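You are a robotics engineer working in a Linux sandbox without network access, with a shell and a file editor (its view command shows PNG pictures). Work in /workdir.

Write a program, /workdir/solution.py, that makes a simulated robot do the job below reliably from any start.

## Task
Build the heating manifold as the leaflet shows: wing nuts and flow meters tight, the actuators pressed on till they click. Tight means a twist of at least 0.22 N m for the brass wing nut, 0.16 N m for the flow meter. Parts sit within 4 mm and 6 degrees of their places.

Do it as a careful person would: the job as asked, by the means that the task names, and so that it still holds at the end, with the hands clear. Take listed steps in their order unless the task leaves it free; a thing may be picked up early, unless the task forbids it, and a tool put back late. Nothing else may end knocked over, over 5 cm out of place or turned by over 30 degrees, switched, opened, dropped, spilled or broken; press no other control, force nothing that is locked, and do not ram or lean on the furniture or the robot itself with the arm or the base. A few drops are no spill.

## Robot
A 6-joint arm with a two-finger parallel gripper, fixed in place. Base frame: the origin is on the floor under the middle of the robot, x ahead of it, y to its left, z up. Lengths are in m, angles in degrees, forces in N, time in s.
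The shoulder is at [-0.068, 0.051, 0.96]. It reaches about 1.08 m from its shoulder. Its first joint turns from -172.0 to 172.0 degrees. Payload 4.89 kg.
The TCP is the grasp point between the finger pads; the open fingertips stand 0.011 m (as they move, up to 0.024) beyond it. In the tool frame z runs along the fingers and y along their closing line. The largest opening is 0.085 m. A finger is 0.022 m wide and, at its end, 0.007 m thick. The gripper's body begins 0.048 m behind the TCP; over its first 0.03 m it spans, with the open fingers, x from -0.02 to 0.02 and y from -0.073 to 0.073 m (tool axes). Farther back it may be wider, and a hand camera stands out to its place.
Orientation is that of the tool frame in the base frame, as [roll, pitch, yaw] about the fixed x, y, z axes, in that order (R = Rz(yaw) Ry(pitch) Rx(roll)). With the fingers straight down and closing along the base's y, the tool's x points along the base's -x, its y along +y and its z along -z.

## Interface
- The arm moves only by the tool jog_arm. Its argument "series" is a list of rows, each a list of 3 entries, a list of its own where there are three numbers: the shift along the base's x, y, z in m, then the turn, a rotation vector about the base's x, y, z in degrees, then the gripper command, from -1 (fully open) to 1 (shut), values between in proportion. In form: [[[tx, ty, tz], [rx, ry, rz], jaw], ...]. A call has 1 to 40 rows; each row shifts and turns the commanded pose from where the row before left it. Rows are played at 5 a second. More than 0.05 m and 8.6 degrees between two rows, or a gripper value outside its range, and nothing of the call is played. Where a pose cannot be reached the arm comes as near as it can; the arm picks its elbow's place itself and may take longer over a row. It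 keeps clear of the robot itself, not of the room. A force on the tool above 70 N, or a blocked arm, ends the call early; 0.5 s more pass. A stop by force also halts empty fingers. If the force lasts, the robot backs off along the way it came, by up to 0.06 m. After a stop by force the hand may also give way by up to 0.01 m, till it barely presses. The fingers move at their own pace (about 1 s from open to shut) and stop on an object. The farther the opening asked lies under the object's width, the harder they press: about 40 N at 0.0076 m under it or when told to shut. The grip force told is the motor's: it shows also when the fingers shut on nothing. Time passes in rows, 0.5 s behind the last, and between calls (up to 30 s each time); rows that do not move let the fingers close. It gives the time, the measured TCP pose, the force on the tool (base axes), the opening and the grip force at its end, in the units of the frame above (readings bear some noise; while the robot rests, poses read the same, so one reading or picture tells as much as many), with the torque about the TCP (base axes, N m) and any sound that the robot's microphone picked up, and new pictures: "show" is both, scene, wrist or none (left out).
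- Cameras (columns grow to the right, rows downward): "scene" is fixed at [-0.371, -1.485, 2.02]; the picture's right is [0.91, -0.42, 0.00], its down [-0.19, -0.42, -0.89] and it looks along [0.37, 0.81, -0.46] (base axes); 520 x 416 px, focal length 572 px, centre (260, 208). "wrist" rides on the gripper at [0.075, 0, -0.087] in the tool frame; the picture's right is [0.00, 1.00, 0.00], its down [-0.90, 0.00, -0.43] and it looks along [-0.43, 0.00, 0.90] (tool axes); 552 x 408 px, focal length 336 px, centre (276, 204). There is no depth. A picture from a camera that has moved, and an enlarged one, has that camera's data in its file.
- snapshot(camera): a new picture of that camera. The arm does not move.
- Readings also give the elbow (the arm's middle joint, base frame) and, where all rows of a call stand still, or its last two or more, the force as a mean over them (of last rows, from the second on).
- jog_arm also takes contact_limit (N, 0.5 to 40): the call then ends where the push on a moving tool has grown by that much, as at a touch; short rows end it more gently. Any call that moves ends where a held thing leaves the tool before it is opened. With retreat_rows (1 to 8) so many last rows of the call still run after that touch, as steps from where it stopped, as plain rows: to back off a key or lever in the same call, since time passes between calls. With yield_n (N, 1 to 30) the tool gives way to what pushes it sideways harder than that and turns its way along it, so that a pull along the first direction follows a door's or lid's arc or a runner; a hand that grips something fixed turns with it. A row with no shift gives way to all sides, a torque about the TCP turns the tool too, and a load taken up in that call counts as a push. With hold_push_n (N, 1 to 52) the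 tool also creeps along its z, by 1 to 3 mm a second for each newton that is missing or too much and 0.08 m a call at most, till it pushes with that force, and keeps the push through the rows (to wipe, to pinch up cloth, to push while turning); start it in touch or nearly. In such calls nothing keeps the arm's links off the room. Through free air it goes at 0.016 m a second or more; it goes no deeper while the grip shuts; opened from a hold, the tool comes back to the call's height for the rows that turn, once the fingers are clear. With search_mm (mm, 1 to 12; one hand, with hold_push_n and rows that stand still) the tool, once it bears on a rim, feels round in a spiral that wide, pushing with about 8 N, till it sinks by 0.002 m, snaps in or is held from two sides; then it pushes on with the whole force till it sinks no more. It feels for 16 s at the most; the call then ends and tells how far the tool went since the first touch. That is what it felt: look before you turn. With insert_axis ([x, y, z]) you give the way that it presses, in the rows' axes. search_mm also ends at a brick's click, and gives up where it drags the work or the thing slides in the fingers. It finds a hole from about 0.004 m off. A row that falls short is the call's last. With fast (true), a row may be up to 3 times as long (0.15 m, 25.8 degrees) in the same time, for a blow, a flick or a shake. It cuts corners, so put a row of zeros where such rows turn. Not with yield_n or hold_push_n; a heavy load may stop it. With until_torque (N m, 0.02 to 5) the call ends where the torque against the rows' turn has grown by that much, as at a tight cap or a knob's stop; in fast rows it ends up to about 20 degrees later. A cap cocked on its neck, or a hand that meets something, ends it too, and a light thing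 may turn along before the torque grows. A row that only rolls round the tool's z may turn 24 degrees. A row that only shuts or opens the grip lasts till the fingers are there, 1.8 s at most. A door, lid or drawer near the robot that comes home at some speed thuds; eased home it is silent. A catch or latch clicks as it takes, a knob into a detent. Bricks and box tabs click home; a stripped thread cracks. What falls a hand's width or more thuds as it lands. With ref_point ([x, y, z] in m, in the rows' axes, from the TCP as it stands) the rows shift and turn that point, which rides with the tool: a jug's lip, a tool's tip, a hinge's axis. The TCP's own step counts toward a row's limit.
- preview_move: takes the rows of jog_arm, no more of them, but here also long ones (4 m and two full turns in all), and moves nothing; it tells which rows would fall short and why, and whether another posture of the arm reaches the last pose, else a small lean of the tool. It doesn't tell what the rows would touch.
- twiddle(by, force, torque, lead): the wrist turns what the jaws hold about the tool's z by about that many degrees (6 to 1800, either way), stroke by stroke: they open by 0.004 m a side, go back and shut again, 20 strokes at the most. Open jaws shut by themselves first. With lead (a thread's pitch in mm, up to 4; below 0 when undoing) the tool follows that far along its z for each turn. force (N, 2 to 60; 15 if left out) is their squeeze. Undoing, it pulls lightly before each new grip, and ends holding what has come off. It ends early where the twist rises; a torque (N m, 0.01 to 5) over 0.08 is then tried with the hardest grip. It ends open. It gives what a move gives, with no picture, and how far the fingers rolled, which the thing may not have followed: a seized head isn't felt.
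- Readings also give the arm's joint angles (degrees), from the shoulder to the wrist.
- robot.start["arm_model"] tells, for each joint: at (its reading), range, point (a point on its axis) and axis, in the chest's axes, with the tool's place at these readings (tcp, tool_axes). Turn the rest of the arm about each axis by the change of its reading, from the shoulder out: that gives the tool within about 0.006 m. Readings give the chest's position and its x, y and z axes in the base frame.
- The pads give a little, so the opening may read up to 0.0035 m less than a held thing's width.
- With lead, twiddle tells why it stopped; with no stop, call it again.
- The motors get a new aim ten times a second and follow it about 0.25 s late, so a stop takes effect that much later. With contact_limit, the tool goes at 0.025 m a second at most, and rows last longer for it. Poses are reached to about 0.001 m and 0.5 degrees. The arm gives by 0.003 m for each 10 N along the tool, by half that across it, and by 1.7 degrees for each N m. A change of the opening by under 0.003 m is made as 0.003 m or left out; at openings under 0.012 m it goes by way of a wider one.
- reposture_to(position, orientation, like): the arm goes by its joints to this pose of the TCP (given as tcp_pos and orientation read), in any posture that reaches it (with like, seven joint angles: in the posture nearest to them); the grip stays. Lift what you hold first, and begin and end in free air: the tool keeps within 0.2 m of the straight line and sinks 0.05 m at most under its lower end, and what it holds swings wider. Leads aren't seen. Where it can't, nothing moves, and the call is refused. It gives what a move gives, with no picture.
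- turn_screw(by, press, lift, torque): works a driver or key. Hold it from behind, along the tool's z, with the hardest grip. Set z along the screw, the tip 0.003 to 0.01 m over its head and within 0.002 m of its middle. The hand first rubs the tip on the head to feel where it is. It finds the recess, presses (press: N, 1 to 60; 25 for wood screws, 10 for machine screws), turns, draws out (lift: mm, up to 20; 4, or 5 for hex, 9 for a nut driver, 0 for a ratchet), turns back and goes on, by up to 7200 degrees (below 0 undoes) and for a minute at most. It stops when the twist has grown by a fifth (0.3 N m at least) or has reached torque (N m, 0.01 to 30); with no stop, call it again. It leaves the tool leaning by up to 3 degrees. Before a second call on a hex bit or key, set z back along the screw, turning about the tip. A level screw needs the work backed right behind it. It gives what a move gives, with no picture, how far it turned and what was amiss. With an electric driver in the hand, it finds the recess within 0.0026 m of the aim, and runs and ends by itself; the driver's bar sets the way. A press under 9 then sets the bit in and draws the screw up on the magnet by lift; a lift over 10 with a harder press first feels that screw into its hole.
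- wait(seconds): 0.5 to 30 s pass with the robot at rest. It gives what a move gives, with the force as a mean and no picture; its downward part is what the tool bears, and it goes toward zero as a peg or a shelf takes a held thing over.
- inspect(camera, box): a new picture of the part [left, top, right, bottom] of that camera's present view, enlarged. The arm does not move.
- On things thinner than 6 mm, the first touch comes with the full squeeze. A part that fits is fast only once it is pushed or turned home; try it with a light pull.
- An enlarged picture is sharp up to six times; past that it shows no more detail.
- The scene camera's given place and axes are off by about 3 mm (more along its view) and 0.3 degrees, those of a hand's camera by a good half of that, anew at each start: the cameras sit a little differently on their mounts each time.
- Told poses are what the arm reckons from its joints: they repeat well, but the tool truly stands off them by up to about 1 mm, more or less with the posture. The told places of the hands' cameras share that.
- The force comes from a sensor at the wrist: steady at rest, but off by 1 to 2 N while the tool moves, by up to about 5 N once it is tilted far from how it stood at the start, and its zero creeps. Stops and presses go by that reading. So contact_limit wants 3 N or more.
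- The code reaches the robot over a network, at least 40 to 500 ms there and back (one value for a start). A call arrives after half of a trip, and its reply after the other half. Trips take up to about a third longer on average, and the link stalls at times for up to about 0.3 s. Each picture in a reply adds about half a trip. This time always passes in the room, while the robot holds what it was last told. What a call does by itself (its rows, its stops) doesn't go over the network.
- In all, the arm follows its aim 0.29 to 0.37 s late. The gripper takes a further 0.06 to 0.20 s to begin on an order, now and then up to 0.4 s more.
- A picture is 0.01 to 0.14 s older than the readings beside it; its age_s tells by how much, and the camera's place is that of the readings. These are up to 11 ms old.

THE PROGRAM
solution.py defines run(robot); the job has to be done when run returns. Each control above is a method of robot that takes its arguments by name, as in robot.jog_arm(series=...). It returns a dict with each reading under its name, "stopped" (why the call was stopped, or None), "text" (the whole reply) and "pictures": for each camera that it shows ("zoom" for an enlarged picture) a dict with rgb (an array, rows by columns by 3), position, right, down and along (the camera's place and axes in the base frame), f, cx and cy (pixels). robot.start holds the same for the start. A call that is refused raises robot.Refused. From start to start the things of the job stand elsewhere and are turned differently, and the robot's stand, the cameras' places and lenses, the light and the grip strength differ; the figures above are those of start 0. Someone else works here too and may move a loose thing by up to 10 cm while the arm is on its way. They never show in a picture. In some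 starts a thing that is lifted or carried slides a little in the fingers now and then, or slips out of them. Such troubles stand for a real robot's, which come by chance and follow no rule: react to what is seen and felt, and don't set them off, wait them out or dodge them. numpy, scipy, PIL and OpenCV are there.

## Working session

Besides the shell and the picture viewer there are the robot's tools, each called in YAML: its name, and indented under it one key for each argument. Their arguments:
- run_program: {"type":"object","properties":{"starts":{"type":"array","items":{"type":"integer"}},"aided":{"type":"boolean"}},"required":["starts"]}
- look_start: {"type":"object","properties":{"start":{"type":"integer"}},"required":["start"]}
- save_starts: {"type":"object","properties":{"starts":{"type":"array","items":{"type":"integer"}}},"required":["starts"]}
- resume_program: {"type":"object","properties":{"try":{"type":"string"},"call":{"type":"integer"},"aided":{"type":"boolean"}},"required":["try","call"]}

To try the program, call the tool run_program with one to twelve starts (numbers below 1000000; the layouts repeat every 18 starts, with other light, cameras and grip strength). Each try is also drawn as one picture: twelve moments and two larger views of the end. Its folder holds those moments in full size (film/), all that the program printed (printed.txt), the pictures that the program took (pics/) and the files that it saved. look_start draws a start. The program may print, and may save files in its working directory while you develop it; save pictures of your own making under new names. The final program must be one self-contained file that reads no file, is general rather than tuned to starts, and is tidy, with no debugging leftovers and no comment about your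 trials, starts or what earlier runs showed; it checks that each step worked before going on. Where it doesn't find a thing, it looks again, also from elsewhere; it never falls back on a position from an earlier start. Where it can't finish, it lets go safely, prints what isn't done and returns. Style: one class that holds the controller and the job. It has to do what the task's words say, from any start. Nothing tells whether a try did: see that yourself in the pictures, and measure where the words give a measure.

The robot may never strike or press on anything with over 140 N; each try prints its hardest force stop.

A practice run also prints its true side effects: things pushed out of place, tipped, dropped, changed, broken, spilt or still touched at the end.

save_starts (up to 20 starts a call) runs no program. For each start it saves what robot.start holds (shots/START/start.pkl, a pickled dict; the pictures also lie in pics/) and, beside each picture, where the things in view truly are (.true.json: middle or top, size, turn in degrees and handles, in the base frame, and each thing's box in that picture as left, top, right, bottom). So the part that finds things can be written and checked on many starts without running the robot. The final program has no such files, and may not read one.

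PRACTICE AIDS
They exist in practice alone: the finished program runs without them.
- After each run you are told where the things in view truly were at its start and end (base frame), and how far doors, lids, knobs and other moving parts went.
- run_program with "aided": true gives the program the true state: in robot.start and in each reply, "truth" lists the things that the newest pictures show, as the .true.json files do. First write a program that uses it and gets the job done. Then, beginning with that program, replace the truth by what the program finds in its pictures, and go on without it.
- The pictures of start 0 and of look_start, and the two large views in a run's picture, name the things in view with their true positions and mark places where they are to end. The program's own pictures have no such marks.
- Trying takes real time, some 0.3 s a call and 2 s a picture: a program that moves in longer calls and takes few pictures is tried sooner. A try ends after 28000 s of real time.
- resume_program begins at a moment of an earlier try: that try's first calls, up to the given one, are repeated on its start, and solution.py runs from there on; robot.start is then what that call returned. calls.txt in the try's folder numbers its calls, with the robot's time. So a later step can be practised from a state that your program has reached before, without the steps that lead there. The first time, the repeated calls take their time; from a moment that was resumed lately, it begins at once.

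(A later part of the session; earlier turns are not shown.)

```bash
cd /workdir && cat src/c_vision.py src/d_search.py
```

```text
# --------------------------------------------------------------------- vision

WOOD_HUE = np.array([1.23, 1, 0.77])


def colour_maps(rgb, bench_colour):
    """How much each pixel looks like each material, judged against the bench top's colour."""
    image = cv2.GaussianBlur(rgb.astype(np.float32), (0, 0), 0.8)
    logs = np.log(image / (bench_colour / bench_colour[1]).astype(np.float32) + 6)
    redness, blueness = logs[..., 0] - logs[..., 1], logs[..., 2] - logs[..., 1]
    light = logs[..., 1] - np.float32(np.log(bench_colour[1] + 6))
    red, blue = ramp(redness, 0.25, 0.85), ramp(blueness - redness, 0.55, 1.15)
    glint = ramp(light, 0.35, 0.7) * ramp(-blueness, -0.12, 0.02)
    brass = np.minimum(ramp(-blueness, 0.15, 0.65) + glint, 1) * (1 - red)
    neutral = ramp(blueness - redness, 0.08, 0.32) * (1 - blue) * (1 - glint)
    shade = ramp(-light, 0.2, 0.55) * (1 - brass) * (1 - red) * (1 - blue)
    pink = ramp(redness + np.minimum(blueness, 0) + 0.25 * ramp(light, 0.1, 0.6), 0.08, 0.4)
    wood = ramp(-blueness, 0.05, 0.3) * (1 - red)
    return {"red": red, "blue": blue, "pink": pink, "brass": brass, "wood": wood, "light": light, "dark": -light,
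            "grey": neutral * ramp(light, 0.95, 0.65),
            "white": neutral * ramp(light, -0.1, 1.0),
            "black": np.minimum(neutral * ramp(light, 0.55, 0.15) + shade, 1),
            "glass": np.maximum(ramp(blueness - redness, 0.0, 0.2), pink),
            "no bench": np.max([red, blue, brass, wood, neutral, shade], axis=0)}


def project(view, points):
    x, y, z = view.pose[:3, :3].T @ (np.reshape(points, (-1, 3)) - view.pose[:3, 3]).T
    scale = view.f / np.maximum(z, 1e-3)
    return np.stack([view.centre[0] + x * scale, view.centre[1] + y * scale], -1).reshape(*np.shape(points)[:-1], 2)


def rays_of(view, pixels):
    local = (np.atleast_2d(pixels) - view.centre) / view.f
    return unit(np.c_[local, np.ones(len(local))]) @ view.pose[:3, :3].T


def on_level(view, pixels, height):
    """Where the rays of the pixels meet a horizontal plane."""
    rays, eye = rays_of(view, pixels), view.pose[:3, 3]
    return eye + rays * (height - eye[2]) / np.minimum(rays[:, 2:], -0.05)


def in_picture(view, pixels, border=0):
    return np.all((pixels > border) & (pixels < view.size - border), axis=-1)


def sample(image, pixels):
    at = (pixels - 0.5).astype(np.float32)
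    return cv2.remap(image, at[..., 0], at[..., 1], cv2.INTER_LINEAR, borderMode=cv2.BORDER_REPLICATE)


def outline(view, solids, where, others=(), count=300):
    """Visible points on the colour borders of a shape, with their outward picture normals."""
    eye = view.pose[:3, 3]
    shown = [s for s in solids if s.colour in view.maps and s.colour != "glass"]
    edges = np.vstack([s.edges for s in shown])
    colours = np.concatenate([[s.colour] * len(s.edges) for s in shown])
    facing = np.einsum("eij,ej->ei", edges[:, 2:], apply(inverse(where), eye) - edges[:, 0]) > 0
    rim = facing[:, 0] != facing[:, 1]
    ends, outward = apply(where, edges[rim, :2]), edges[rim, 2:].sum(1) @ where[:3, :3].T
    pixels = np.clip(project(view, ends), -view.size, 2 * view.size)
    marks = np.r_[0, np.cumsum(np.linalg.norm(pixels[:, 1] - pixels[:, 0], axis=1) + 1e-6)]
    steps = np.arange(1.0, marks[-1], max(2.0, marks[-1] / count))
    k = np.searchsorted(marks, steps) - 1
    along = ends[k, 1] - ends[k, 0]
    points = ends[k, 0] + along * ((steps - marks[k]) / np.diff(marks)[k])[:, None]
    across = np.cross(along, points - eye)
    across *= np.sign(np.sum(across * outward[k], axis=1, keepdims=True) + 1e-15)
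    normals, pixels = unit(across @ view.pose[:3, :2]), project(view, points)
    inside = colours[rim][k]
    scene = [(solids, where), *view.hand, *others]
    depth, colour = first_hit(eye, rays_of(view, np.vstack([pixels - normals, pixels + normals])), scene)
    (depth_in, depth_out), (colour_in, outside) = np.split(depth, 2), np.split(colour, 2)
    keep = (colour_in == inside) & (outside != inside) & (outside != "hand") & in_picture(view, pixels, 3)
    keep &= np.minimum(depth_in, depth_out) > np.linalg.norm(points - eye, axis=1) - 6 * MM
    return points[keep], pixels[keep], normals[keep], inside[keep]


def find_edges(view, pixels, normals, colours, reach):
    """How far along its normal each point's material really ends, and how clearly."""
    step = max(0.5, reach / 16)
    gap = int(round(max(1.5, 2 * step) / step))
    half = int(reach / step) + 1
    offsets = np.arange(-half - gap, half + gap + 1) * step
    profile = np.zeros((len(pixels), len(offsets)))
    for colour in set(colours):
        these = colours == colour
        profile[these] = sample(view.maps[colour], pixels[these, None] + normals[these, None] * offsets[:, None])
    drop = profile[:, :-2 * gap] - profile[:, 2 * gap:]
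    offsets = offsets[gap:-gap]
    best = np.argmax(np.minimum(drop, 1) * (1 - 0.5 * (offsets / reach) ** 2), axis=1)
    strength = drop[np.arange(len(best)), best]
    peak = np.maximum(drop - 0.5 * strength[:, None], 0) + 1e-9
    peak *= np.abs(np.arange(len(offsets)) - best[:, None]) <= 2 * gap
    return peak @ offsets / peak.sum(1), ramp(strength, 0.1, 0.4)


def edge_equations(view, solids, where, others, reach):
    """The outline's misfits in pixels, their weights, and their slopes by a twist about the origin."""
    points, pixels, normals, colours = outline(view, solids, where, others)
    if not len(points):
        return np.zeros(0), np.zeros(0), np.zeros((0, 6))
    misfit, weight = find_edges(view, pixels, normals, colours, reach)
    local = apply(inverse(view.pose), points)
    push = np.c_[normals, -np.sum(normals * local[:, :2], axis=1) / local[:, 2]] * view.f / local[:, 2:]
    push = push @ view.pose[:3, :3].T
    return misfit, weight, np.c_[push, np.cross(points, push)]


def twists(where, slides, turns):
    """Columns of one-sigma twists: slides in mm along, and turns in degrees about, vectors at a pose."""
    columns = [np.r_[np.asarray(v) * MM, 0, 0, 0] for v in slides]
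    columns += [np.r_[np.cross(where[:3, 3], np.radians(w)), np.radians(w)] for w in turns]
    return np.array(columns).T


def twisted(where, twist):
    shift = twist[:3] + np.cross(twist[3:], where[:3, 3])
    return pose(where[:3, 3] + shift, Rotation.from_rotvec(twist[3:]).as_matrix() @ where[:3, :3])


def pixels_per_mm(view, where):
    return view.f * MM / np.linalg.norm(where[:3, 3] - view.pose[:3, 3])


def solve(misfit, weight, slopes, so_far, reach):
    """A robust least-squares step in units of the prior's sigmas."""
    step = np.zeros(slopes.shape[1])
    for scale in (reach, reach / 2, reach / 4):
        w = weight / (1 + ((misfit - slopes @ step) / np.maximum(scale, 0.5)) ** 2) ** 2
        w = w / np.maximum(reach / 2, 1.0) ** 2
        step = np.linalg.solve(slopes.T @ (w[:, None] * slopes) + np.eye(len(step)),
                               slopes.T @ (w * misfit) - so_far)
    return step


def fit(views, solids, where, slides, turns, others=(), reaches=(6, 4, 2, 1, 0.5), pivot=(0, 0, 0)):
    """Moves a shape onto its edges, searching so many mm at each round. Gives pose and support."""
    so_far = np.zeros(len(slides) + len(turns))
    for reach in reaches:
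        free = twists(where @ pose(pivot), slides, turns)
        spans = [max(2.5, reach * pixels_per_mm(view, where)) for view in views]
        parts = [edge_equations(view, solids, where, others, span) for view, span in zip(views, spans)]
        misfit, weight, slopes = (np.concatenate(column) for column in zip(*parts))
        if len(misfit) < 12:
            return where, 0.0
        spans = np.repeat(spans, [len(part[0]) for part in parts])
        step = solve(misfit, weight, slopes @ free, so_far, spans)
        so_far += step
        where = twisted(where, free @ step)
    left = np.abs(misfit - slopes @ free @ step)
    return where, float(np.sum(weight * (left < np.maximum(1.0, spans / 2))) / (len(left) + 25))



def silhouette(view, scene, grow=0):
    """The pixels that the (solids, pose) pairs cover."""
    mask = np.zeros(view.size[::-1], np.uint8)
    for solids, where in scene:
        for s in solids:
            points = apply(where, s.corners)
            points = points[apply(inverse(view.pose), points)[:, 2] > 5 * MM]
            if len(points) > 2:
                cv2.fillConvexPoly(mask, cv2.convexHull(project(view, points).clip(-9999, 9999).astype(np.int32)), 1)
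    return cv2.dilate(mask, np.ones((2 * grow + 1,) * 2, np.uint8)) > 0


def inner_edges(s):
    """The ends of a solid's edges, drawn in a little from its outline."""
    half = np.ptp(s.corners, axis=0) / 2
    return s.centre + (s.edges[:, :2] - s.centre) * np.maximum(0.65, 1 - 3.5 * MM / half)


@functools.lru_cache(maxsize=None)
def colour_marks(name):
    """Points a little inside a thing's outline, for each of its telling colours."""
    solids, random, marks = KINDS[name].solids, np.random.default_rng(0), {}
    for colour in sorted({s.colour for s in solids} & TELLING):
        edges = np.vstack([inner_edges(s) for s in solids if s.colour == colour])
        lengths = np.linalg.norm(edges[:, 1] - edges[:, 0], axis=1)
        picked = edges[random.choice(len(edges), 48, p=lengths / lengths.sum())]
        marks[colour] = picked[:, 0] + (picked[:, 1] - picked[:, 0]) * random.random((48, 1))
    return marks


@functools.lru_cache(maxsize=None)
def marks_of(name, rest):
    """Points that show a resting thing's colours and, last, points round it that show the bare bench.

    Each group also tells which of its points are in sight, by the camera's elevation and bearing.
    """
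    kind = KINDS[name]
    groups = [(colour, apply(kind.rests[rest], points), (colour, "")) for colour, points in colour_marks(name).items()]
    ground = apply(kind.rests[rest], kind.corners)[:, :2]
    hull = ConvexHull(np.vstack([ground + toward(a)[:2] * 7 * MM for a in range(0, 360, 45)]))
    ring = hull.points[np.r_[hull.vertices, hull.vertices[0]]]
    run = np.r_[0, np.cumsum(np.linalg.norm(np.diff(ring, axis=0), axis=1))]
    steps = np.linspace(0, run[-1], 48, endpoint=False)
    groups.append(("no bench", np.c_[np.interp(steps, run, ring[:, 0]), np.interp(steps, run, ring[:, 1]), 0 * steps], ("",)))
    eyes = [(toward(bearing) * np.cos(up) + Z * np.sin(up)) * 0.6
            for up in np.radians((35, 55, 75)) for bearing in range(0, 360, 20)]
    scene = [(kind.solids, kind.rests[rest])]
    return [(colour, points, np.reshape([np.isin(first_hit(eye, unit(points - eye), scene)[1], shows)
                                         for eye in eyes], (3, 18, -1))) for colour, points, shows in groups]


def colour_match(views, name, rest, places, level):
    """How well the pictures' colours agree with the thing at each (x, y, yaw) row of places."""
    groups = marks_of(name, rest)
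    cos, sin = np.cos(places[:, 2:]), np.sin(places[:, 2:])
    x, y, z = np.vstack([points for _, points, _ in groups]).T
    world = np.stack([places[:, :1] + cos * x - sin * y, places[:, 1:2] + sin * x + cos * y, level + z + 0 * cos], -1)
    shown, visible, facing = np.zeros((3, len(groups), len(places)))
    for view in views:
        east, north = (view.pose[:2, 3] - places[:, :2]).T
        up = np.digitize(np.degrees(np.arctan2(view.pose[2, 3] - level, np.hypot(east, north))), (45, 65))
        bearing = np.round(np.degrees(np.arctan2(north, east) - places[:, 2]) / 20).astype(int) % 18
        for k, pixels in enumerate(np.split(project(view, world), len(groups), axis=1)):
            colour, _, in_sight = groups[k]
            free = sample(view.free, pixels) * in_sight[up, bearing]
            shown[k] += (free * sample(view.maps[colour], pixels)).sum(1)
            visible[k] += free.sum(1)
            facing[k] += in_sight.mean(2)[up, bearing] / len(views)
    share, weight = shown / (visible + 12), np.minimum(facing[:-1], 0.6) + 1e-6
    return (share[:-1] * weight).sum(0) / weight.sum(0) - 0.6 * share[-1]


def rough_poses(views, name, rest, pixels, level):
    """Tries the thing in many ways on a patch of its key colour in the first view, and narrows down on the best."""
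    kind, random = KINDS[name], np.random.default_rng(0)
    period = np.radians(kind.symmetry if kind.rests[rest][2, 2] > 0.9 else 360)
    marks = next(points for colour, points, _ in marks_of(name, rest) if colour == kind.key)
    marks, yaws = marks[random.integers(len(marks), size=1200)], random.uniform(0, period, 1200)
    spots = on_level(views[0], pixels[random.integers(len(pixels), size=1200)], level + marks[:, 2:])
    places = np.c_[(spots - Rotation.from_rotvec(yaws[:, None] * Z).apply(marks))[:, :2], yaws]
    size = np.abs(kind.corners).max()
    spread = np.array([0.06 * size + 4 * MM] * 2 + [(0.06 + 6 * MM / size) * (period > 0)])
    for rivals in (14, 10, 7, 5, 4, 3):
        scores = colour_match(views, name, rest, places, level)
        if scores.max() < (0.1 if rivals > 10 else 0.2):
            return []
        best = []
        while len(best) < rivals and scores.max() > -1:
            best.append((scores.max(), places[np.argmax(scores)]))
            apart = places - best[-1][1]
            scores[(np.cos(apart[:, 2]) > 0.94) & (np.hypot(*apart.T[:2]) < max(0.15 * size, 15 * MM))] = -1
        places = np.array([place for _, place in best])
        places = np.vstack([places, np.repeat(places, 50, axis=0) + random.normal(size=(50 * len(best), 3)) * spread])
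        spread = spread * 0.65
    return [(score, pose((x, y, level), spin(Z, np.degrees(yaw))) @ kind.rests[rest])
            for score, (x, y, yaw) in best if score > 0.8 * best[0][0]]


def middle_of(name, where):
    corners = KINDS[name].corners
    return apply(where, (corners.min(0) + corners.max(0)) / 2)


def best_views(views, spot):
    """The views that have a spot in or near their picture, those with the most central one first."""
    offsets = [np.abs((project(view, spot) - view.centre) / view.size + (0, 0.1)).max() for view in views]
    return [views[k] for k in np.argsort(offsets) if offsets[k] < 0.7]


def sighting(view, name, where, others):
    """The share of a thing at that pose that would be in sight, and how well the picture shows its colours there."""
    eye, points = view.pose[:3, 3], apply(where, np.vstack(list(colour_marks(name).values())))
    rays, pixels = unit(points - eye), project(view, points)
    depth, colours = first_hit(eye, rays, [(KINDS[name].solids, where)])
    seen = in_picture(view, pixels, 8) & (depth <= first_hit(eye, rays, [*view.hand, *others])[0])
    shown = sample(view.maps[KINDS[name].key], pixels[None])[0][seen & (colours == KINDS[name].key)]
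    return seen.mean(), (shown.sum() + 2) / (len(shown) + 2)


def is_down(name, where):
    """Whether a thing at that pose lies on the bench itself."""
    return where[2, 3] - grounded(name, where)[2, 3] < BENCH + 4.5 * MM


def fit_resting(views, name, where, others, reaches=(6, 4, 2, 1, 0.5)):
    """Fits a thing that keeps its height and tilt, in those views that have it in sight."""
    corners = apply(where, KINDS[name].corners)
    views = [view for view in views if in_picture(view, project(view, corners)).any()]
    if not views:
        return where, 0.0
    others = [(solids, at) for solids, at in others if np.linalg.norm(at[:2, 3] - where[:2, 3]) < 0.35]
    starts = [where]
    if name == "nut" and abs(where[2, 2]) < 0.6 and is_down(name, where) and pixels_per_mm(views[0], where) > 1.4:
        ground = flat(apply(where, Z * 11 * MM)) + Z * BENCH
        starts = [pose(ground, spin(Z, heading(where[:3, 2]) + 90)) @ rest for rest in NUT_LIES]
        starts = [pose(flat(start[:3, 3]) + Z * BENCH) @ grounded(name, start) for start in starts]
    fits = [fit(views, KINDS[name].solids, start, (10 * X, 10 * Y), (15 * Z,), others, reaches) for start in starts]
    return max(fits, key=lambda found: found[1] + 0.03 * (found is fits[0]))


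def identify(views, names, patch, pixels, known, level):
    """The (score, name, pose) that best explains a patch in the first view. Unusual ways of resting are tried last."""
    best = (0,)
    for rest in range(3):
        for name in (name for name in names if rest < len(KINDS[name].rests)):
            for match, where in rough_poses(views, name, rest, pixels, level):
                where, support = fit_resting(views, name, where, known)
                if silhouette(views[0], [(KINDS[name].solids, where)], 1)[patch].any():
                    score = np.sqrt(support * match) * (0.9 if rest else 1)
                    best = max(best, (score, name, where), key=lambda option: option[0])
        if best[0] > CERTAIN or best[0] < 0.1:
            break
    return best


def pierces(name, where, solids, at):
    """Whether a thing at a pose would reach well into the solids that stand at another."""
    points = apply(inverse(at) @ where, inner_points(name))
    return any(np.any(np.all(points @ s.planes[:, :3].T + s.planes[:, 3] < 0, axis=1)) for s in solids)


def overlap(a, b):
    """Whether two (name, pose) pairs would take up the same room."""
    return any(pierces(*one, KINDS[other[0]].solids, other[1]) for one, other in ((a, b), (b, a)))


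@functools.lru_cache(maxsize=None)
def inner_points(name):
    ends = np.vstack([(inner_edges(s) + s.centre) / 2 for s in KINDS[name].solids])
    return np.vstack([ends[:, 0], ends.mean(1), *(s.centre for s in KINDS[name].solids)])


def search(views, wanted, known, within, level=BENCH):
    """Explains patches of colour that no known thing accounts for, until the wanted names are surely found.

    within tells which places to consider. Gives (score, name, pose) triples, best first.
    """
    def mask_out(scene):
        for view in views:
            view.free[silhouette(view, scene, 2)] = 0

    names, found = sorted(set(wanted)), []
    key = KINDS[names[0]].key
    for view in views:
        view.free = np.pad(~silhouette(view, view.hand, 2)[1:-1, 1:-1], 1).astype(np.float32)
    mask_out(known)
    for view in views:
        strong = cv2.medianBlur(view.maps[key] * view.free, 3) > 0.4
        tried = np.zeros_like(strong)
        while sorted(name for score, name, _ in found if score > CERTAIN) != sorted(wanted):
            tried |= silhouette(view, [(KINDS[n].solids, where) for score, n, where in found if score > SURE], 3)
            count, labels, stats, _ = cv2.connectedComponentsWithStats((strong & ~tried).astype(np.uint8))
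            largest = 1 + np.argmax(stats[1:, cv2.CC_STAT_AREA]) if count > 1 else 0
            if not largest or stats[largest, cv2.CC_STAT_AREA] < (25 if key in ("brass", "red") else 90):
                break
            patch = labels == largest
            pixels = cv2.findContours(patch.astype(np.uint8), cv2.RETR_EXTERNAL, cv2.CHAIN_APPROX_NONE)[0][0][:, 0] + 0.5
            spot = on_level(view, pixels.mean(0), level)[0]
            near = [view, *(v for v in best_views(views, spot) if v is not view)][:4]
            best = identify(near, names, patch, pixels, known, level) if within(spot) else (0,)
            rivals = [other for other in found if best[0] > LIKELY and overlap(best[1:], other[1:])]
            if best[0] > LIKELY and within(best[2][:3, 3]) and all(other[0] < best[0] for other in rivals):
                found = [best, *(other for other in found if not any(other is rival for rival in rivals))]
                if best[0] > CERTAIN:
                    known = [*known, (KINDS[best[1]].solids, best[2])]
                    mask_out(known[-1:])
                if best[0] > SURE:
                    continue
            tried |= patch
    return sorted(found, key=lambda option: -option[0])


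def foresee(view, known):
    """Notes in a view how far off the known things are, and where their colours can't be taken for a part's."""
    def whole(values):
        return cv2.resize(np.float32(values).reshape(pixels.shape[:2]), view.size.tolist(), interpolation=cv2.INTER_NEAREST)

    pixels = np.stack(np.meshgrid(*(np.arange(1, size, 2) for size in view.size)), -1)
    depth, colours = first_hit(view.pose[:3, 3], rays_of(view, pixels.reshape(-1, 2)), [*view.hand, *known])
    view.depth = whole(np.minimum(depth, 9))
    view.telling = {colour: cv2.erode(np.pad(whole(~np.isin(colours, ("hand", "white", colour, *alike)))[1:-1, 1:-1], 1), np.ones((5, 5)))
                    for colour, alike in ALIKE.items()}


def votes(views, colour, points):
    """The share of the views in which each row of points shows a colour that the known things don't account for."""
    shown = visible = 0
    for view in views:
        pixels = project(view, points)
        seen = sample(view.telling[colour], pixels)
        seen *= np.linalg.norm(points - view.pose[:3, 3], axis=-1) < sample(view.depth, pixels) + 3 * MM
        shown, visible = shown + (seen * sample(view.maps[colour], pixels)).mean(1), visible + seen.mean(1)
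    return shown / (visible + 0.5)


def stray_poses(views, name, heights, within):
    """Tries a thing in all manner of tilts and heights on patches of its key colour, and narrows down on the best."""
    kind, random = KINDS[name], np.random.default_rng(0)
    marks = {colour: points[:24] for colour, points in colour_marks(name).items() if colour in ALIKE}
    seeds = []
    for view in views:
        pixels = np.argwhere(cv2.medianBlur(view.maps[kind.key] * view.telling[kind.key], 3) > 0.5)[:, ::-1] + 0.5
        if len(pixels) > 12:
            seeds.append(on_level(view, random.choice(pixels, 6000), BENCH + random.uniform(3, 130, (6000, 1)) * MM))
    seeds = np.vstack([np.zeros((0, 3)), *(some[within(some) & (votes(views, kind.key, some[:, None]) > 0.55)] for some in seeds)])
    if len(seeds) < 5:
        return []
    tilts = random.uniform((-130, -12, 0), (130, 12, 360), (9000, 3))
    turns = Rotation.from_euler("xyz", tilts, degrees=True) if name in BARS else Rotation.random(9000, random_state=0)
    middle, size = middle_of(name, UPRIGHT), np.abs(kind.corners).max()
    places = random.choice(seeds, 9000) - turns.apply(random.choice(marks[kind.key], 9000) - middle)
    spread = 1.0
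    for rivals in (24, 18, 14, 10, 8, 6, 5):
        axes = turns.as_matrix()
        shares = {colour: votes(views, colour, places[:, None] + (points - middle) @ axes.transpose(0, 2, 1))
                  for colour, points in marks.items()}
        scores = np.average([shares[kind.key], np.mean(list(shares.values()), axis=0)], axis=0, weights=(2 * (name in SMALL), 1))
        corners = places[:, None] + (kind.corners[::3] - middle) @ axes.transpose(0, 2, 1)
        levels = corners[..., 2] - BENCH
        gap = (levels - heights[tuple(cells_of(corners.reshape(-1, 3)).T)].reshape(levels.shape)).min(1)
        scores -= 20 * (np.maximum(gap - 1 * MM, 0) + np.maximum(-levels.min(1), 0))
        best = []
        while len(best) < rivals and scores.max() > 0.15:
            k = np.argmax(scores)
            best.append((scores[k], k))
            alike = (axes[:, :, 2] @ axes[k, :, 2] > 0.85) & (np.abs(axes[:, :, 0] @ axes[k, :, 0]) >= 0.85 * (kind.symmetry > 0))
            scores[alike & (np.linalg.norm(places - places[k], axis=1) < 12 * MM)] = -1
        if not best:
            return []
        found = [(score, pose(places[k], axes[k]) @ pose(-middle)) for score, k in best]
        picks = np.repeat([k for _, k in best], 80)
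        noise = random.normal(size=(2, len(picks), 3)) * spread * (np.arange(len(picks)) % 80 > 0)[:, None]
        places, turns = places[picks] + noise[0] * 4 * MM, Rotation.from_rotvec(noise[1] * min(0.35, 12 * MM / size)) * turns[picks]
        spread *= 0.7
    return found


def search_strays(views, name, known, within):
    """Looks for a thing that may lie in any way, also on or among others. Gives the best (score, pose)."""
    best = (0, None)
    for view in views:
        foresee(view, known)
    for match, where in stray_poses(views, name, relief(known)[2], within):
        where, support = fit(views, KINDS[name].solids, where, 4 * np.eye(3), 12 * np.eye(3), known,
                             (5, 3, 2, 1.5, 1, 0.5), middle_of(name, UPRIGHT))
        if not any(pierces(name, where, *other) for other in known):
            best = max(best, (np.sqrt(support * match), as_resting(name, where)), key=lambda option: option[0])
    return best


CERTAIN, SURE, LIKELY = 0.65, 0.5, 0.25
TELLING = {"red", "blue", "pink", "glass", "brass", "white", "black", "wood", "grey"}
ALIKE = {"red": ("pink",), "pink": ("red",), "blue": (), "brass": ("wood",), "white": ("light", "paper"),
         "black": ("dark", "bore", "steel")}
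```

```bash
cd /workdir && cat src/e_arm.py src/f_grips.py
```

```text
# ------------------------------------------------------------ arm and clearance

SHOULDER = np.array([0.06, 0, 0.96])
UPPER_ARM, FOREARM, OFFSET, WRIST, HAND = 0.425, 0.392, 0.134, 0.1, 0.242
RANGES = np.array([(-168, 168), (-90, 108), (9, 158), (-60, 268), (15, 165), (-172, 172)])
MOUNT = pose((0.075, 0, -0.087), Rotation.from_euler("xz", (-25.47, 90), degrees=True).as_matrix())
CELL, CELLS = 2 * MM, 1400
CARRYING, LOW = 20 * MM, 35 * MM  # a load's way for each row, and its height over the bare bench
SAG = 35 * MM  # how much lower than thought a heavy or roughly held load may hang


def joints_of(tool, leeway=0):
    """The six joint angles of a tool pose, elbow up; None where they exceed their ranges by more than the leeway."""
    x, z = tool[:3, 0], tool[:3, 2]
    wrist = tool[:3, 3] - HAND * z - SHOULDER
    if np.hypot(*wrist[:2]) < 0.25:
        return None
    pan = np.arctan2(wrist[1], wrist[0]) - np.arcsin(OFFSET / np.hypot(*wrist[:2]))
    out, side = np.array([np.cos(pan), np.sin(pan), 0]), np.array([-np.sin(pan), np.cos(pan), 0])
    link = (z @ out * Z - z[2] * out) / max(np.hypot(z @ out, z[2]), 1e-9)
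    ahead, up = (wrist - WRIST * link) @ out, wrist[2] - WRIST * link[2]
    bend = (ahead ** 2 + up ** 2 - UPPER_ARM ** 2 - FOREARM ** 2) / (2 * UPPER_ARM * FOREARM)
    elbow = np.arccos(np.clip(bend, -1, 1))
    lift = np.arctan2(ahead, up) - np.arctan2(FOREARM * np.sin(elbow), UPPER_ARM + FOREARM * bend)
    joints = np.degrees([pan, lift, elbow, lift + elbow + np.arctan2(link[2], link @ out),
                         np.arccos(np.clip(side @ z, -1, 1)), np.arctan2(link @ tool[:3, 1], -link @ x)])
    return joints if np.all((joints > RANGES[:, 0] - leeway) & (joints < RANGES[:, 1] + leeway)) else None


def arm_at(joints):
    """The tool pose at these joint angles, and points on the underside of the forearm and wrist."""
    pan, lift, elbow, pitch, swing, roll = np.radians(joints)
    out, side = np.array([np.cos(pan), np.sin(pan), 0]), np.array([-np.sin(pan), np.cos(pan), 0])
    middle = SHOULDER + UPPER_ARM * (np.sin(lift) * out + np.cos(lift) * Z)
    end = middle + FOREARM * (np.sin(lift + elbow) * out + np.cos(lift + elbow) * Z)
    slope = pitch - lift - elbow
    link = np.cos(slope) * out + np.sin(slope) * Z
    ahead = np.sin(slope) * out - np.cos(slope) * Z
    z, across = np.cos(swing) * side + np.sin(swing) * ahead, np.sin(swing) * side - np.cos(swing) * ahead
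    x, y = np.cos(roll) * -link + np.sin(roll) * across, np.sin(roll) * link + np.cos(roll) * across
    wrist = end + OFFSET * side + WRIST * link
    spine = np.array([middle * 0.4 + end * 0.6, middle * 0.2 + end * 0.8, end - 0.02 * side, end + 0.05 * side,
                      end + OFFSET * side, end + OFFSET * side - 0.03 * link, wrist - 0.05 * link, wrist, wrist - 0.03 * z])
    return pose(wrist + HAND * z, np.c_[x, y, z]), (spine[:, None] + BOWL).reshape(-1, 3)


BOWL = 0.055 * np.array([toward(a) * np.cos(down) - Z * np.sin(down) for down in (0, 0.6, 1.2) for a in range(0, 360, 45)])


def skin(solids, spacing):
    """Points spread over the faces of the solids."""
    points = []
    for s in solids:
        for corners in s.corners[ConvexHull(s.corners).simplices]:
            n = int(np.linalg.norm(corners - np.roll(corners, 1, axis=0), axis=1).max() / spacing) + 1
            shares = np.array([(i, j, n - i - j) for i in range(n + 1) for j in range(n + 1 - i)]) / n
            points.append(shares @ corners)
    points = np.vstack([s.corners for s in solids] + points)
    corners = sum(len(s.corners) for s in solids)
    keep = np.unique(np.round(points / spacing), axis=0, return_index=True)[1]
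    return points[np.union1d(keep, np.arange(corners))]


@functools.lru_cache(maxsize=None)
def hand_points(opening_mm):
    """Points on the fingers, and points on the rest of the hand."""
    solids = hand_shape(opening_mm)
    return skin(solids[:4], 4 * MM), skin(solids[4:], 9 * MM)


@functools.lru_cache(maxsize=None)
def thing_points(name):
    return skin(KINDS[name].solids, (9 if "bar" in name else 5) * MM)


def cells_of(points):
    return np.clip(points[:, :2] / CELL + CELLS / 2, 0, CELLS - 1).astype(int)


def relief(scene):
    """Maps of the scene's height over the bench, keyed by the margin in mm that they add round things."""
    heights = np.zeros((CELLS, CELLS), np.float32)
    for solids, where in scene:
        for s in solids:
            cells = cells_of(apply(where, s.corners))
            rows, columns = np.mgrid[tuple(slice(low, high + 1) for low, high in zip(cells.min(0), cells.max(0)))]
            ground = np.stack([(rows + 0.5 - CELLS / 2) * CELL, (columns + 0.5 - CELLS / 2) * CELL], -1)
            normals = s.planes[:, :3] @ where[:3, :3].T
            room = normals @ where[:3, 3] - s.planes[:, 3] - ground @ normals[:, :2].T
            room += 0.4 * CELL * np.hypot(*normals.T[:2])
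            upward = normals[:, 2] > -1e-6
            bounds = room / np.where(upward, np.maximum(normals[:, 2], 1e-6), normals[:, 2])
            top, bottom = bounds[..., upward].min(-1), bounds[..., ~upward].max(-1)
            heights[rows, columns] = np.maximum(heights[rows, columns], np.where(top >= bottom, top - BENCH, 0))
    maps = {}
    for margin in (2, 4, 8, 16):
        grown = cv2.dilate(heights, cv2.getStructuringElement(cv2.MORPH_ELLIPSE, (margin + 1,) * 2))
        maps[margin] = np.where(grown > 0, grown + max(1, margin / 2) * MM, 0.7 * MM)
    return maps


def clearances(scene, place):
    """A function that tells how far points near a place are from the bench and all things, also beneath these."""
    corner, shape, far = flat(place) + (-0.15, -0.15, BENCH), (150, 150, 90), 8 * MM
    field = np.full(shape, far)
    for s in (s for solids, where in scene for s in carried(solids, where)):
        bounds = np.array([s.corners.min(0) - far, s.corners.max(0) + far]) - corner
        block = tuple(map(slice, *np.clip(bounds // CELL, 0, shape).astype(int)))
        points = corner + np.moveaxis(np.mgrid[block], 0, -1) * CELL
        field[block] = np.minimum(field[block], (points @ s.planes[:, :3].T + s.planes[:, 3]).max(-1))
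    return lambda points: np.minimum(map_coordinates(field, (points - corner).T / CELL, order=1, cval=far), points[:, 2] - BENCH)


def above(heights, points, by=0.0):
    return bool(np.all(points[:, 2] - BENCH - by > heights[tuple(cells_of(points).T)]))


def is_clear(maps, tool, opening, margin=2, leeway=0):
    """Whether the arm reaches a pose with the fingers so many mm, and all else a little more, from everything."""
    joints = joints_of(tool, leeway)
    if joints is None:
        return False
    fingers, body = hand_points(round(opening / MM))
    return (above(maps[margin], apply(tool, fingers)) and above(maps[max(margin, 4)], apply(tool, body), 4 * MM)
            and above(maps[16], arm_at(joints)[1]))


def between(a, b, share):
    return pose(a[:3, 3] + (b[:3, 3] - a[:3, 3]) * share, spin(turn_between(a, b), share) @ a[:3, :3])


def line(a, b, stride=0.045, turn=8.0):
    """Even steps from pose a, which is left out, to pose b."""
    count = int(max(np.linalg.norm(b[:3, 3] - a[:3, 3]) / stride, np.linalg.norm(turn_between(a, b)) / turn)) + 1
    return [between(a, b, k / count) for k in range(1, count + 1)]


def swing(a, b, stride=0.045, turn=8.0):
    """Steps from the joint angles a, which are left out, to the joint angles b."""
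    tools = [arm_at(joints)[0] for joints in np.linspace(a, b, 9)]
    count = int(8 * max(max(np.linalg.norm(q[:3, 3] - p[:3, 3]) / stride, np.linalg.norm(turn_between(p, q)) / turn)
                        for p, q in zip(tools, tools[1:]))) + 1
    return [arm_at(joints)[0] for joints in np.linspace(a, b, count + 1)[1:]]


def passable(maps, tools, opening, load, margin):
    return all(is_clear(maps, tool, opening, margin, 10) and above(maps[margin], apply(tool, load)) for tool in tools)


def route(maps, start, goal, opening, load=np.zeros((0, 3))):
    """Poses that take the hand and the points of its load over everything. None if there are none."""
    def free(legs, margin):
        return passable(maps, (tool for a, b in legs for tool in swing(a, b, 0.012, 4.0)), opening, load, margin)

    def lifted(tool, height):
        rise = max(0.0, BENCH + height - apply(tool, outer)[:, 2].min())
        for inward in np.arange(0, 0.3, 0.01):
            joints = joints_of(shifted(tool, Z * rise - unit(flat(tool[:3, 3] - SHOULDER)) * inward))
            if joints is not None:
                return joints
        return joints_of(tool, 10)

    outer = np.vstack([*hand_points(round(opening / MM)), load])
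    first, last, stride = joints_of(start, 10), joints_of(goal), CARRYING if len(load) else 0.045
    if first is None or last is None:
        return None
    if np.abs(first - last).max() < 12 and free([(first, last)], 4):
        return [*swing(first, last, stride), goal]
    for margin in (8, 2):
        for height in (0.07, 0.11, 0.16, 0.22, 0.3):
            stops = [first, lifted(start, height), lifted(goal, height), last]
            legs = list(zip(stops, stops[1:]))
            if free(legs[1:2], 16) and free(legs[::2], margin):
                return [tool for a, b in legs if np.abs(a - b).max() > 0.01 for tool in (*swing(a, b, stride), arm_at(b)[0])]
    return None


def detour(maps, start, goal, places):
    """The corners of a way, through some of the places, that passes over as few things as it can."""
    nodes = flat(np.vstack([start, goal, places]))
    steps = nodes[:, None, None] + (nodes - nodes[:, None])[:, :, None] * np.linspace(0, 1, 24)[:, None]
    over = (maps[16][tuple(cells_of(steps.reshape(-1, 3)).T)] > 2 * MM).reshape(steps.shape[:3]).mean(2)
    before = shortest_path(cdist(nodes, nodes) * (1 + 4 * over) + 0.03, indices=0, return_predecessors=True)[1]
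    way = [1]
    while way[0]:
        way.insert(0, before[way[0]])
    return nodes[way]


def low_route(maps, start, goal, opening, load, headroom, places):
    """Poses that carry a load just over the bench and what stands on it, by way of some places. None if there are none."""
    first, last, middle = joints_of(start, 10), joints_of(goal), load.mean(0)
    if first is None or last is None:
        return None
    ends = np.array([apply(start, middle), apply(goal, middle)])
    corners = detour(maps, *ends, places)
    run = np.r_[0, np.cumsum(np.linalg.norm(np.diff(corners, axis=0), axis=1) + 1e-6)]
    shares = np.linspace(0, 1, max(int(run[-1] / CARRYING) + 1, len(swing(first, last, np.inf, 7.0))) + 1)
    track = np.transpose([np.interp(shares * run[-1], run, column) for column in corners.T])
    tools = [arm_at(first + (last - first) * share)[0] for share in shares]
    tools = [shifted(tool, place - apply(tool, middle)) for tool, place in zip(tools, track)]
    outer = np.vstack([*hand_points(round(opening / MM)), load])
    heights = np.array([(BENCH + np.maximum(maps[16][tuple(cells_of(points).T)] + headroom, LOW) - points[:, 2]).max()
                        for points in (apply(tool, outer) for tool in tools)])
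    heights = maximum_filter1d(heights, 3)
    heights[[0, -1]] = np.maximum(heights[[0, -1]], ends[:, 2])
    heights = (heights - CARRYING * np.abs(shares - shares[:, None]) * (len(shares) - 1)).max(1)
    tools = [shifted(tool, Z * height) for tool, height in zip(tools, heights)]
    rise, descent = line(start, tools[0], CARRYING), line(tools[-1], goal, CARRYING)
    clear = passable(maps, rise + descent, opening, load, 2) and passable(maps, tools, opening, load, 8)
    return rise + tools[1:] + descent + [goal] if clear and all(joints_of(tool, 3) is not None for tool in tools) else None


def looking_at(spot, bearing, elevation, distance):
    """The tool pose from which the wrist camera looks at a spot, facing that bearing."""
    along = spin(toward(bearing + 90), elevation) @ toward(bearing)
    right = toward(bearing + 90)
    return pose(spot - along * distance, np.c_[right, np.cross(along, right), along]) @ inverse(MOUNT)


# ---------------------------------------------------------------------- grips

def hold(point, across, width, depths, cost=0.0):
    """A way to pinch a thing: where, along which of its axes (None: any across z), how wide and how deep."""
    return SimpleNamespace(point=np.array(point) * MM, across=across, width=width * MM, depths=np.array(depths) * MM, cost=cost)


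AWKWARD = 9.0
BAR_HOLDS = [hold((-12, 0, 18), Y, 36, (12,)), hold((0, 0, 18), Z, 36, (12,), AWKWARD)]
HOLDS = {
    "flow bar": BAR_HOLDS,
    "return bar": BAR_HOLDS,
    "clamp": [hold((0, y, 15), spin(Y, roll) @ X, width, (8, 4.5, 2), abs(y) / 30 + AWKWARD * (roll != 0))
              for y in (0, -30, 30, -56, 56) for roll, width in ((0, 19.4), (-20, 21.6), (20, 21.6), (90, 10))],
    "nut": [hold((0, 0, 17), X, 38.3, (11, 6.5, 5)), hold((0, 0, 14.5), X, 38.3, (4,), 1.5),
            *(hold(spin(Z, roll) @ (0, -4.8, 16), spin(Z, roll) @ X, 37, (3.6, 3), 2.0) for roll in (-NUT_ROLL, NUT_ROLL)),
            *(hold((4.2 * k, 0, 11.1), unit(np.array([0.749 * k, 0, 0.663])), 33.5, (6.5, 5), AWKWARD) for k in SIDES)],
    "meter": [hold((0, 0, 16), None, 25.4, (9, 5.5)), hold((0, 0, 40), None, 15, (6, 4), AWKWARD),
              hold((0, 0, 32), Z, 64, (4, 1.5), AWKWARD)],
    "ring": [hold((0, 0, 7.5), None, 28.8, (5.5, 3.5)), hold((0, 0, 7.5), Z, 15, (9,), 1.0)],
    "actuator": [hold((0, 0, 33), None, 42.9, (12, 7)), hold((0, 0, 28), Z, 56, (10, 6), 3.0)],
}
WIDE_OPEN, SLACK, APPROACH = 85 * MM, 11 * MM, 60 * MM
NARROWNESS = {8: 0.0, 4: 0.3, 2: 1.2}


def closing_lines(where, how):
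    """The directions, near enough to level, along which the fingers may close."""
    axis = where[:3, 2]
    if how.across is not None:
        lines = [where[:3, :3] @ how.across]
    elif abs(axis[2]) > 0.7:
        lines = [unit(np.cross(toward(a), axis)) for a in range(0, 180, 15)]
    else:
        lines = [spin(axis, roll) @ unit(np.cross(axis, Z)) for roll in (0, -10, 10, -20, 20, -30, 30)]
    return [k * line for line in lines if abs(line[2]) < 0.52 for k in SIDES]


def grips_of(name, where):
    """Grips, cheapest first. inside: the thing's pose in the hand. skims: the fingertips shut along the bench."""
    grips = []
    for how in HOLDS[name]:
        point = apply(where, how.point)
        for y, lean in itertools.product(closing_lines(where, how), np.arange(-60, 61, 7.5)):
            z = spin(y, lean) @ unit(y * y[2] - Z)
            axes = np.c_[np.cross(y, z), y, z]
            tilt, (x_up, y_up, z_up) = angle(z, -Z), axes[2]
            for depth, aside in itertools.product(how.depths, np.array((0, 3, 6, 8) if lean else (0,)) * MM):
                room = point[2] - BENCH + z_up * depth - abs(x_up) * (11 * MM - aside) - abs(y_up) * (how.width / 2 + 12.5 * MM)
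                if tilt < MOST_LEAN and room > -0.3 * MM:
                    tool = pose(point + axes @ (np.sign(x_up) * aside, 0, depth - tip_reach(how.width)), axes)
                    skims = room < 1 * MM
                    cost = how.cost + (tilt / 45) ** 2 + 3 * abs(y_up) + (aside / (7 * MM)) ** 2 + 1 - depth / how.depths[0] + skims
                    grips.append(SimpleNamespace(tool=tool, inside=inverse(tool) @ where, width=how.width, pinch=how.point,
                                                 skims=skims, rough=False, cost=cost))
    return sorted(grips, key=lambda grip: grip.cost)


def rough_grip(points, where, bearing, lean, sway, aside, depth):
    """A grip on a thing's points, so far aside of and past their middle; it costs the more, the less squarely it pinches."""
    centre = points.mean(0)
    axes = Rotation.from_euler("ZXY", (bearing, 180 + sway, lean), degrees=True).as_matrix()
    local = (points - centre) @ axes
    inward = np.minimum(11 * MM - np.abs(local[:, 0] - aside), depth - local[:, 2])
    pinched = local[inward > 2.5 * MM]
    width = np.ptp(local[inward > -2 * MM, 1]) if len(pinched) > 11 else 0
    if not 8 * MM < width < WIDE_OPEN - SLACK:
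        return None
    a, b = (pinched[k * pinched[:, 1] > (k * pinched[:, 1]).max() - 1 * MM].mean(0) for k in SIDES)
    tool = pose(centre + axes @ (aside, (a + b)[1] / 2, depth - tip_reach(width)), axes)
    flaws = (lean / 45, sway / 20, angle(b - a + 1e-9, Y) / 20, (width - np.ptp(pinched[:, 1])) / (3 * MM),
             np.hypot(aside, depth - 6 * MM) / (15 * MM), ((a + b)[0] / 2 - aside) / (8 * MM),
             max(0, 7 - (depth - (a + b)[2] / 2) / MM) / 4)
    return SimpleNamespace(tool=tool, inside=inverse(tool) @ where, width=width, skims=False, rough=True, cost=np.sum(np.square(flaws)))


def rough_grips(name, where, scene, failed):
    """Grips that get hold of a thing somehow, straight along the fingers, however it is hemmed in. The best come first."""
    def rated(trial):
        grip = rough_grip(points, where, *trial)
        if grip is None or joints_of(grip.tool) is None:
            return None
        hand = np.vstack(hand_points(round((grip.width + SLACK) / MM)))
        swept = np.vstack([apply(grip.tool, hand), apply(withdrawn(grip.tool, 25 * MM), hand[::3])])
        pressed = np.maximum(1.5 * MM - room(swept), 0).sum()
        snags = room(np.vstack([points[::8] - grip.tool[:3, 2] * out * MM for out in (12, 24, 36, 48)])) < 0
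        grip.trial, grip.clear = trial, pressed == 0
        grip.cost += 20 * snags.mean() + failures(failed, grip.tool) + 4 * (pressed > 0) + np.sqrt(pressed / MM)
        return grip

    points, random = apply(where, skin(KINDS[name].solids, 2.5 * MM)), np.random.default_rng(len(failed))
    room, span = clearances(scene, points.mean(0)), np.array([180, 60, 30, 25 * MM, 18 * MM])
    trials, best = random.uniform(-span, span, (5000, 5)), {}
    for spread in 0.25 * 0.75 ** np.arange(10):
        for grip in filter(None, map(rated, trials)):
            niche = (grip.trial[0] % 360 // 30, grip.trial[1] // 25, grip.trial[2] // 15)
            best[niche] = min(best.get(niche, grip), grip, key=lambda option: option.cost)
        grips = sorted(best.values(), key=lambda grip: grip.cost)
        trials = np.reshape([grip.trial for grip in grips[:25] * 40], (-1, 5))
        trials += random.normal(size=trials.shape) * spread * span * (0.4, 1, 1, 1, 1)
    return [grip for grip in grips if grip.clear and angle(grip.tool[:3, 2], -Z) < MOST_LEAN]


def way_out(maps, tool, opening, load):
    """The nearest pose, a little up and aside, from which a load can be lifted straight."""
    poses = (shifted(tool, toward(bearing) * distance + Z * 4 * MM)
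             for distance in np.arange(0, 40, 3) * MM for bearing in range(0, 360, 30))
    return next((out for out in poses if passable(maps, [out], opening, load, 2)), shifted(tool, Z * 4 * MM))


def backed(tool, distance):
    """The pose so far out of a grip: as near to straight up as the flat pads allow."""
    return shifted(tool, unit(Z - tool[2, 1] * tool[:3, 1]) * distance)


def withdrawn(tool, distance):
    """The pose so far out of a grip, along the fingers."""
    return shifted(tool, -tool[:3, 2] * distance)


def failures(failed, tool):
    """The cost of the earlier failures at about a pose."""
    return 4 * sum(np.linalg.norm((tool - other)[:3, 3]) < 10 * MM and np.linalg.norm(turn_between(tool, other)) < 12
                   for other in failed)


def narrowness(maps, tool, width):
    """The cost of the little room that the open fingers have at a pose, and of failures there; infinite if they have none."""
    if joints_of(tool) is None or joints_of(backed(tool, APPROACH)) is None:
        return np.inf
    if not is_clear(maps, tool, width + SLACK) or not is_clear(maps, backed(tool, 30 * MM), width + SLACK):
        return np.inf
    room = next(cost for margin, cost in NARROWNESS.items() if is_clear(maps, tool, width + SLACK, margin))
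    return room + failures(maps.get("failed", ()), tool)


def best_move(maps, grips, goals, most_lean=MOST_LEAN, most_cost=np.inf, enough=0.0):
    """The cheapest of the grips that takes a thing and leaves it at one of the goals, which all stand alike; or None.

    At the goal the hand should lean little and the camera should look down.
    """
    best = SimpleNamespace(cost=most_cost, grip=None, goal=None)
    for grip in grips if goals else ():
        if grip.cost >= best.cost or (best.grip and best.cost < enough):
            break
        end = goals[0] @ inverse(grip.inside)
        lean = angle(end[:3, 2], -Z)
        cost = grip.cost + (lean / 45) ** 2 + 3 * max(0, 0.7 - end[2, :3] @ unit(MOUNT[:3, 3]))
        if lean > most_lean or cost >= best.cost:
            continue
        fingers, body = (apply(end, points)[:, 2].min() - BENCH for points in hand_points(round(grip.width / MM)))
        start = withdrawn(grip.tool, APPROACH + 30 * MM) if grip.rough else grip.tool
        cost += narrowness(maps, start, grip.width) if fingers > -0.5 * MM and body > 8 * MM else np.inf
        for goal in goals:
            if cost >= best.cost:
                break
            total = cost + narrowness(maps, goal @ inverse(grip.inside), grip.width)
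            if total < best.cost:
                best = SimpleNamespace(cost=total, grip=grip, goal=goal, drops=False)
    return best if best.grip else None


def tipping(name, rest, degrees):
    """The change that tips a resting thing about its x axis, over the edge that it then stands on."""
    up, corners, turn = rest[2, :3], KINDS[name].corners, spin(X, degrees)
    corners = corners[corners[:, 2] >= 0]
    edge = corners[np.argmin(corners @ turn.T @ up)]
    return pose(edge - up * (edge @ up - (corners @ up).min()), turn) @ pose(-edge)


def likeliest_offset(taps, sunk):
    """Where a hole most likely lies from its expected place, given the taps so far and which of them sank in."""
    grid = np.array([(x, y, 0) for x, y in itertools.product(np.arange(-5, 5.1, 0.4), repeat=2)]) * MM
    chance = np.exp(-0.5 * np.sum(grid ** 2, axis=1) / (1.6 * MM) ** 2)
    chance *= np.prod(np.where(cdist(grid, flat(taps)) < 1.2 * MM, np.where(sunk, 300, 0.1), 1), axis=1)
    return grid[np.argmax(ramp(-cdist(grid, grid), -1.5 * MM, -0.5 * MM) @ chance)]


def from_above(position, roll):
    """The tool pose that points straight down, with the arm's last joint at that angle."""
    reach = position - SHOULDER
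    pan = heading(reach) - np.degrees(np.arcsin(OFFSET / np.hypot(*reach[:2])))
    return pose(position, spin(Z, pan + 180 - roll) @ np.diag([1, -1, -1]))


def roll_window(maps, position, opening):
    """The first and the last angle of the longest clear turn of a hand that points straight down."""
    rolls = range(-160, 161, 10)
    runs = itertools.groupby(rolls, lambda roll: is_clear(maps, from_above(position, roll), opening))
    longest = max((list(run) for clear, run in runs if clear), key=len, default=[0])
    return longest[0], longest[-1]


def turned(where, step):
    """The pose at every so many degrees about the vertical through its origin."""
    return [pose(where[:3, 3], spin(Z, a) @ where[:3, :3]) for a in np.arange(0, 360, step)]


def depth_in(area, places):
    """How far the places lie inside a convex area."""
    return -(places[:, :2] @ area[:, :2].T + area[:, 2]).max(1)


def waypoints(area, start, goal):
    """Places well inside an area that lie about as far from the robot as two others."""
    places = (start + goal) / 2 + np.array([(x, y, 0) for x, y in itertools.product(np.arange(-0.4, 0.41, 0.05), repeat=2)])
    ends, reach = np.linalg.norm(flat([start, goal] - SHOULDER), axis=1), np.linalg.norm(flat(places - SHOULDER), axis=1)
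    return places[(depth_in(area, places) > 0.04) & (reach > min(ends.min(), 0.45)) & (reach < max(ends.max(), 0.88))]


def free_spots(maps, area, near, count=5):
    """Places within an area of the bench, well in reach and not far from another place, that have the most room."""
    step = 4
    room = cv2.distanceTransform((maps[2][::step, ::step] < 1 * MM).astype(np.uint8), cv2.DIST_L2, 5) * step * CELL
    places = (np.indices(room.shape).reshape(2, -1).T * step + 0.5 - CELLS / 2) * CELL
    inside = depth_in(area, places)
    worth = np.minimum(np.minimum(room.ravel(), 0.1), inside + 0.05) - 0.06 * np.linalg.norm(places - near[:2], axis=1)
    worth -= 0.5 * np.maximum(np.abs(np.linalg.norm(places - SHOULDER[:2], axis=1) - 0.68) - 0.1, 0)
    worth[(inside < 0) | (room.ravel() < 0.03)] = -1
    spots = []
    while len(spots) < count and worth.max() > -0.05:
        spots.append(np.r_[places[np.argmax(worth)], BENCH])
        worth[np.linalg.norm(places - spots[-1][:2], axis=1) < 0.05] = -1
    return spots
```

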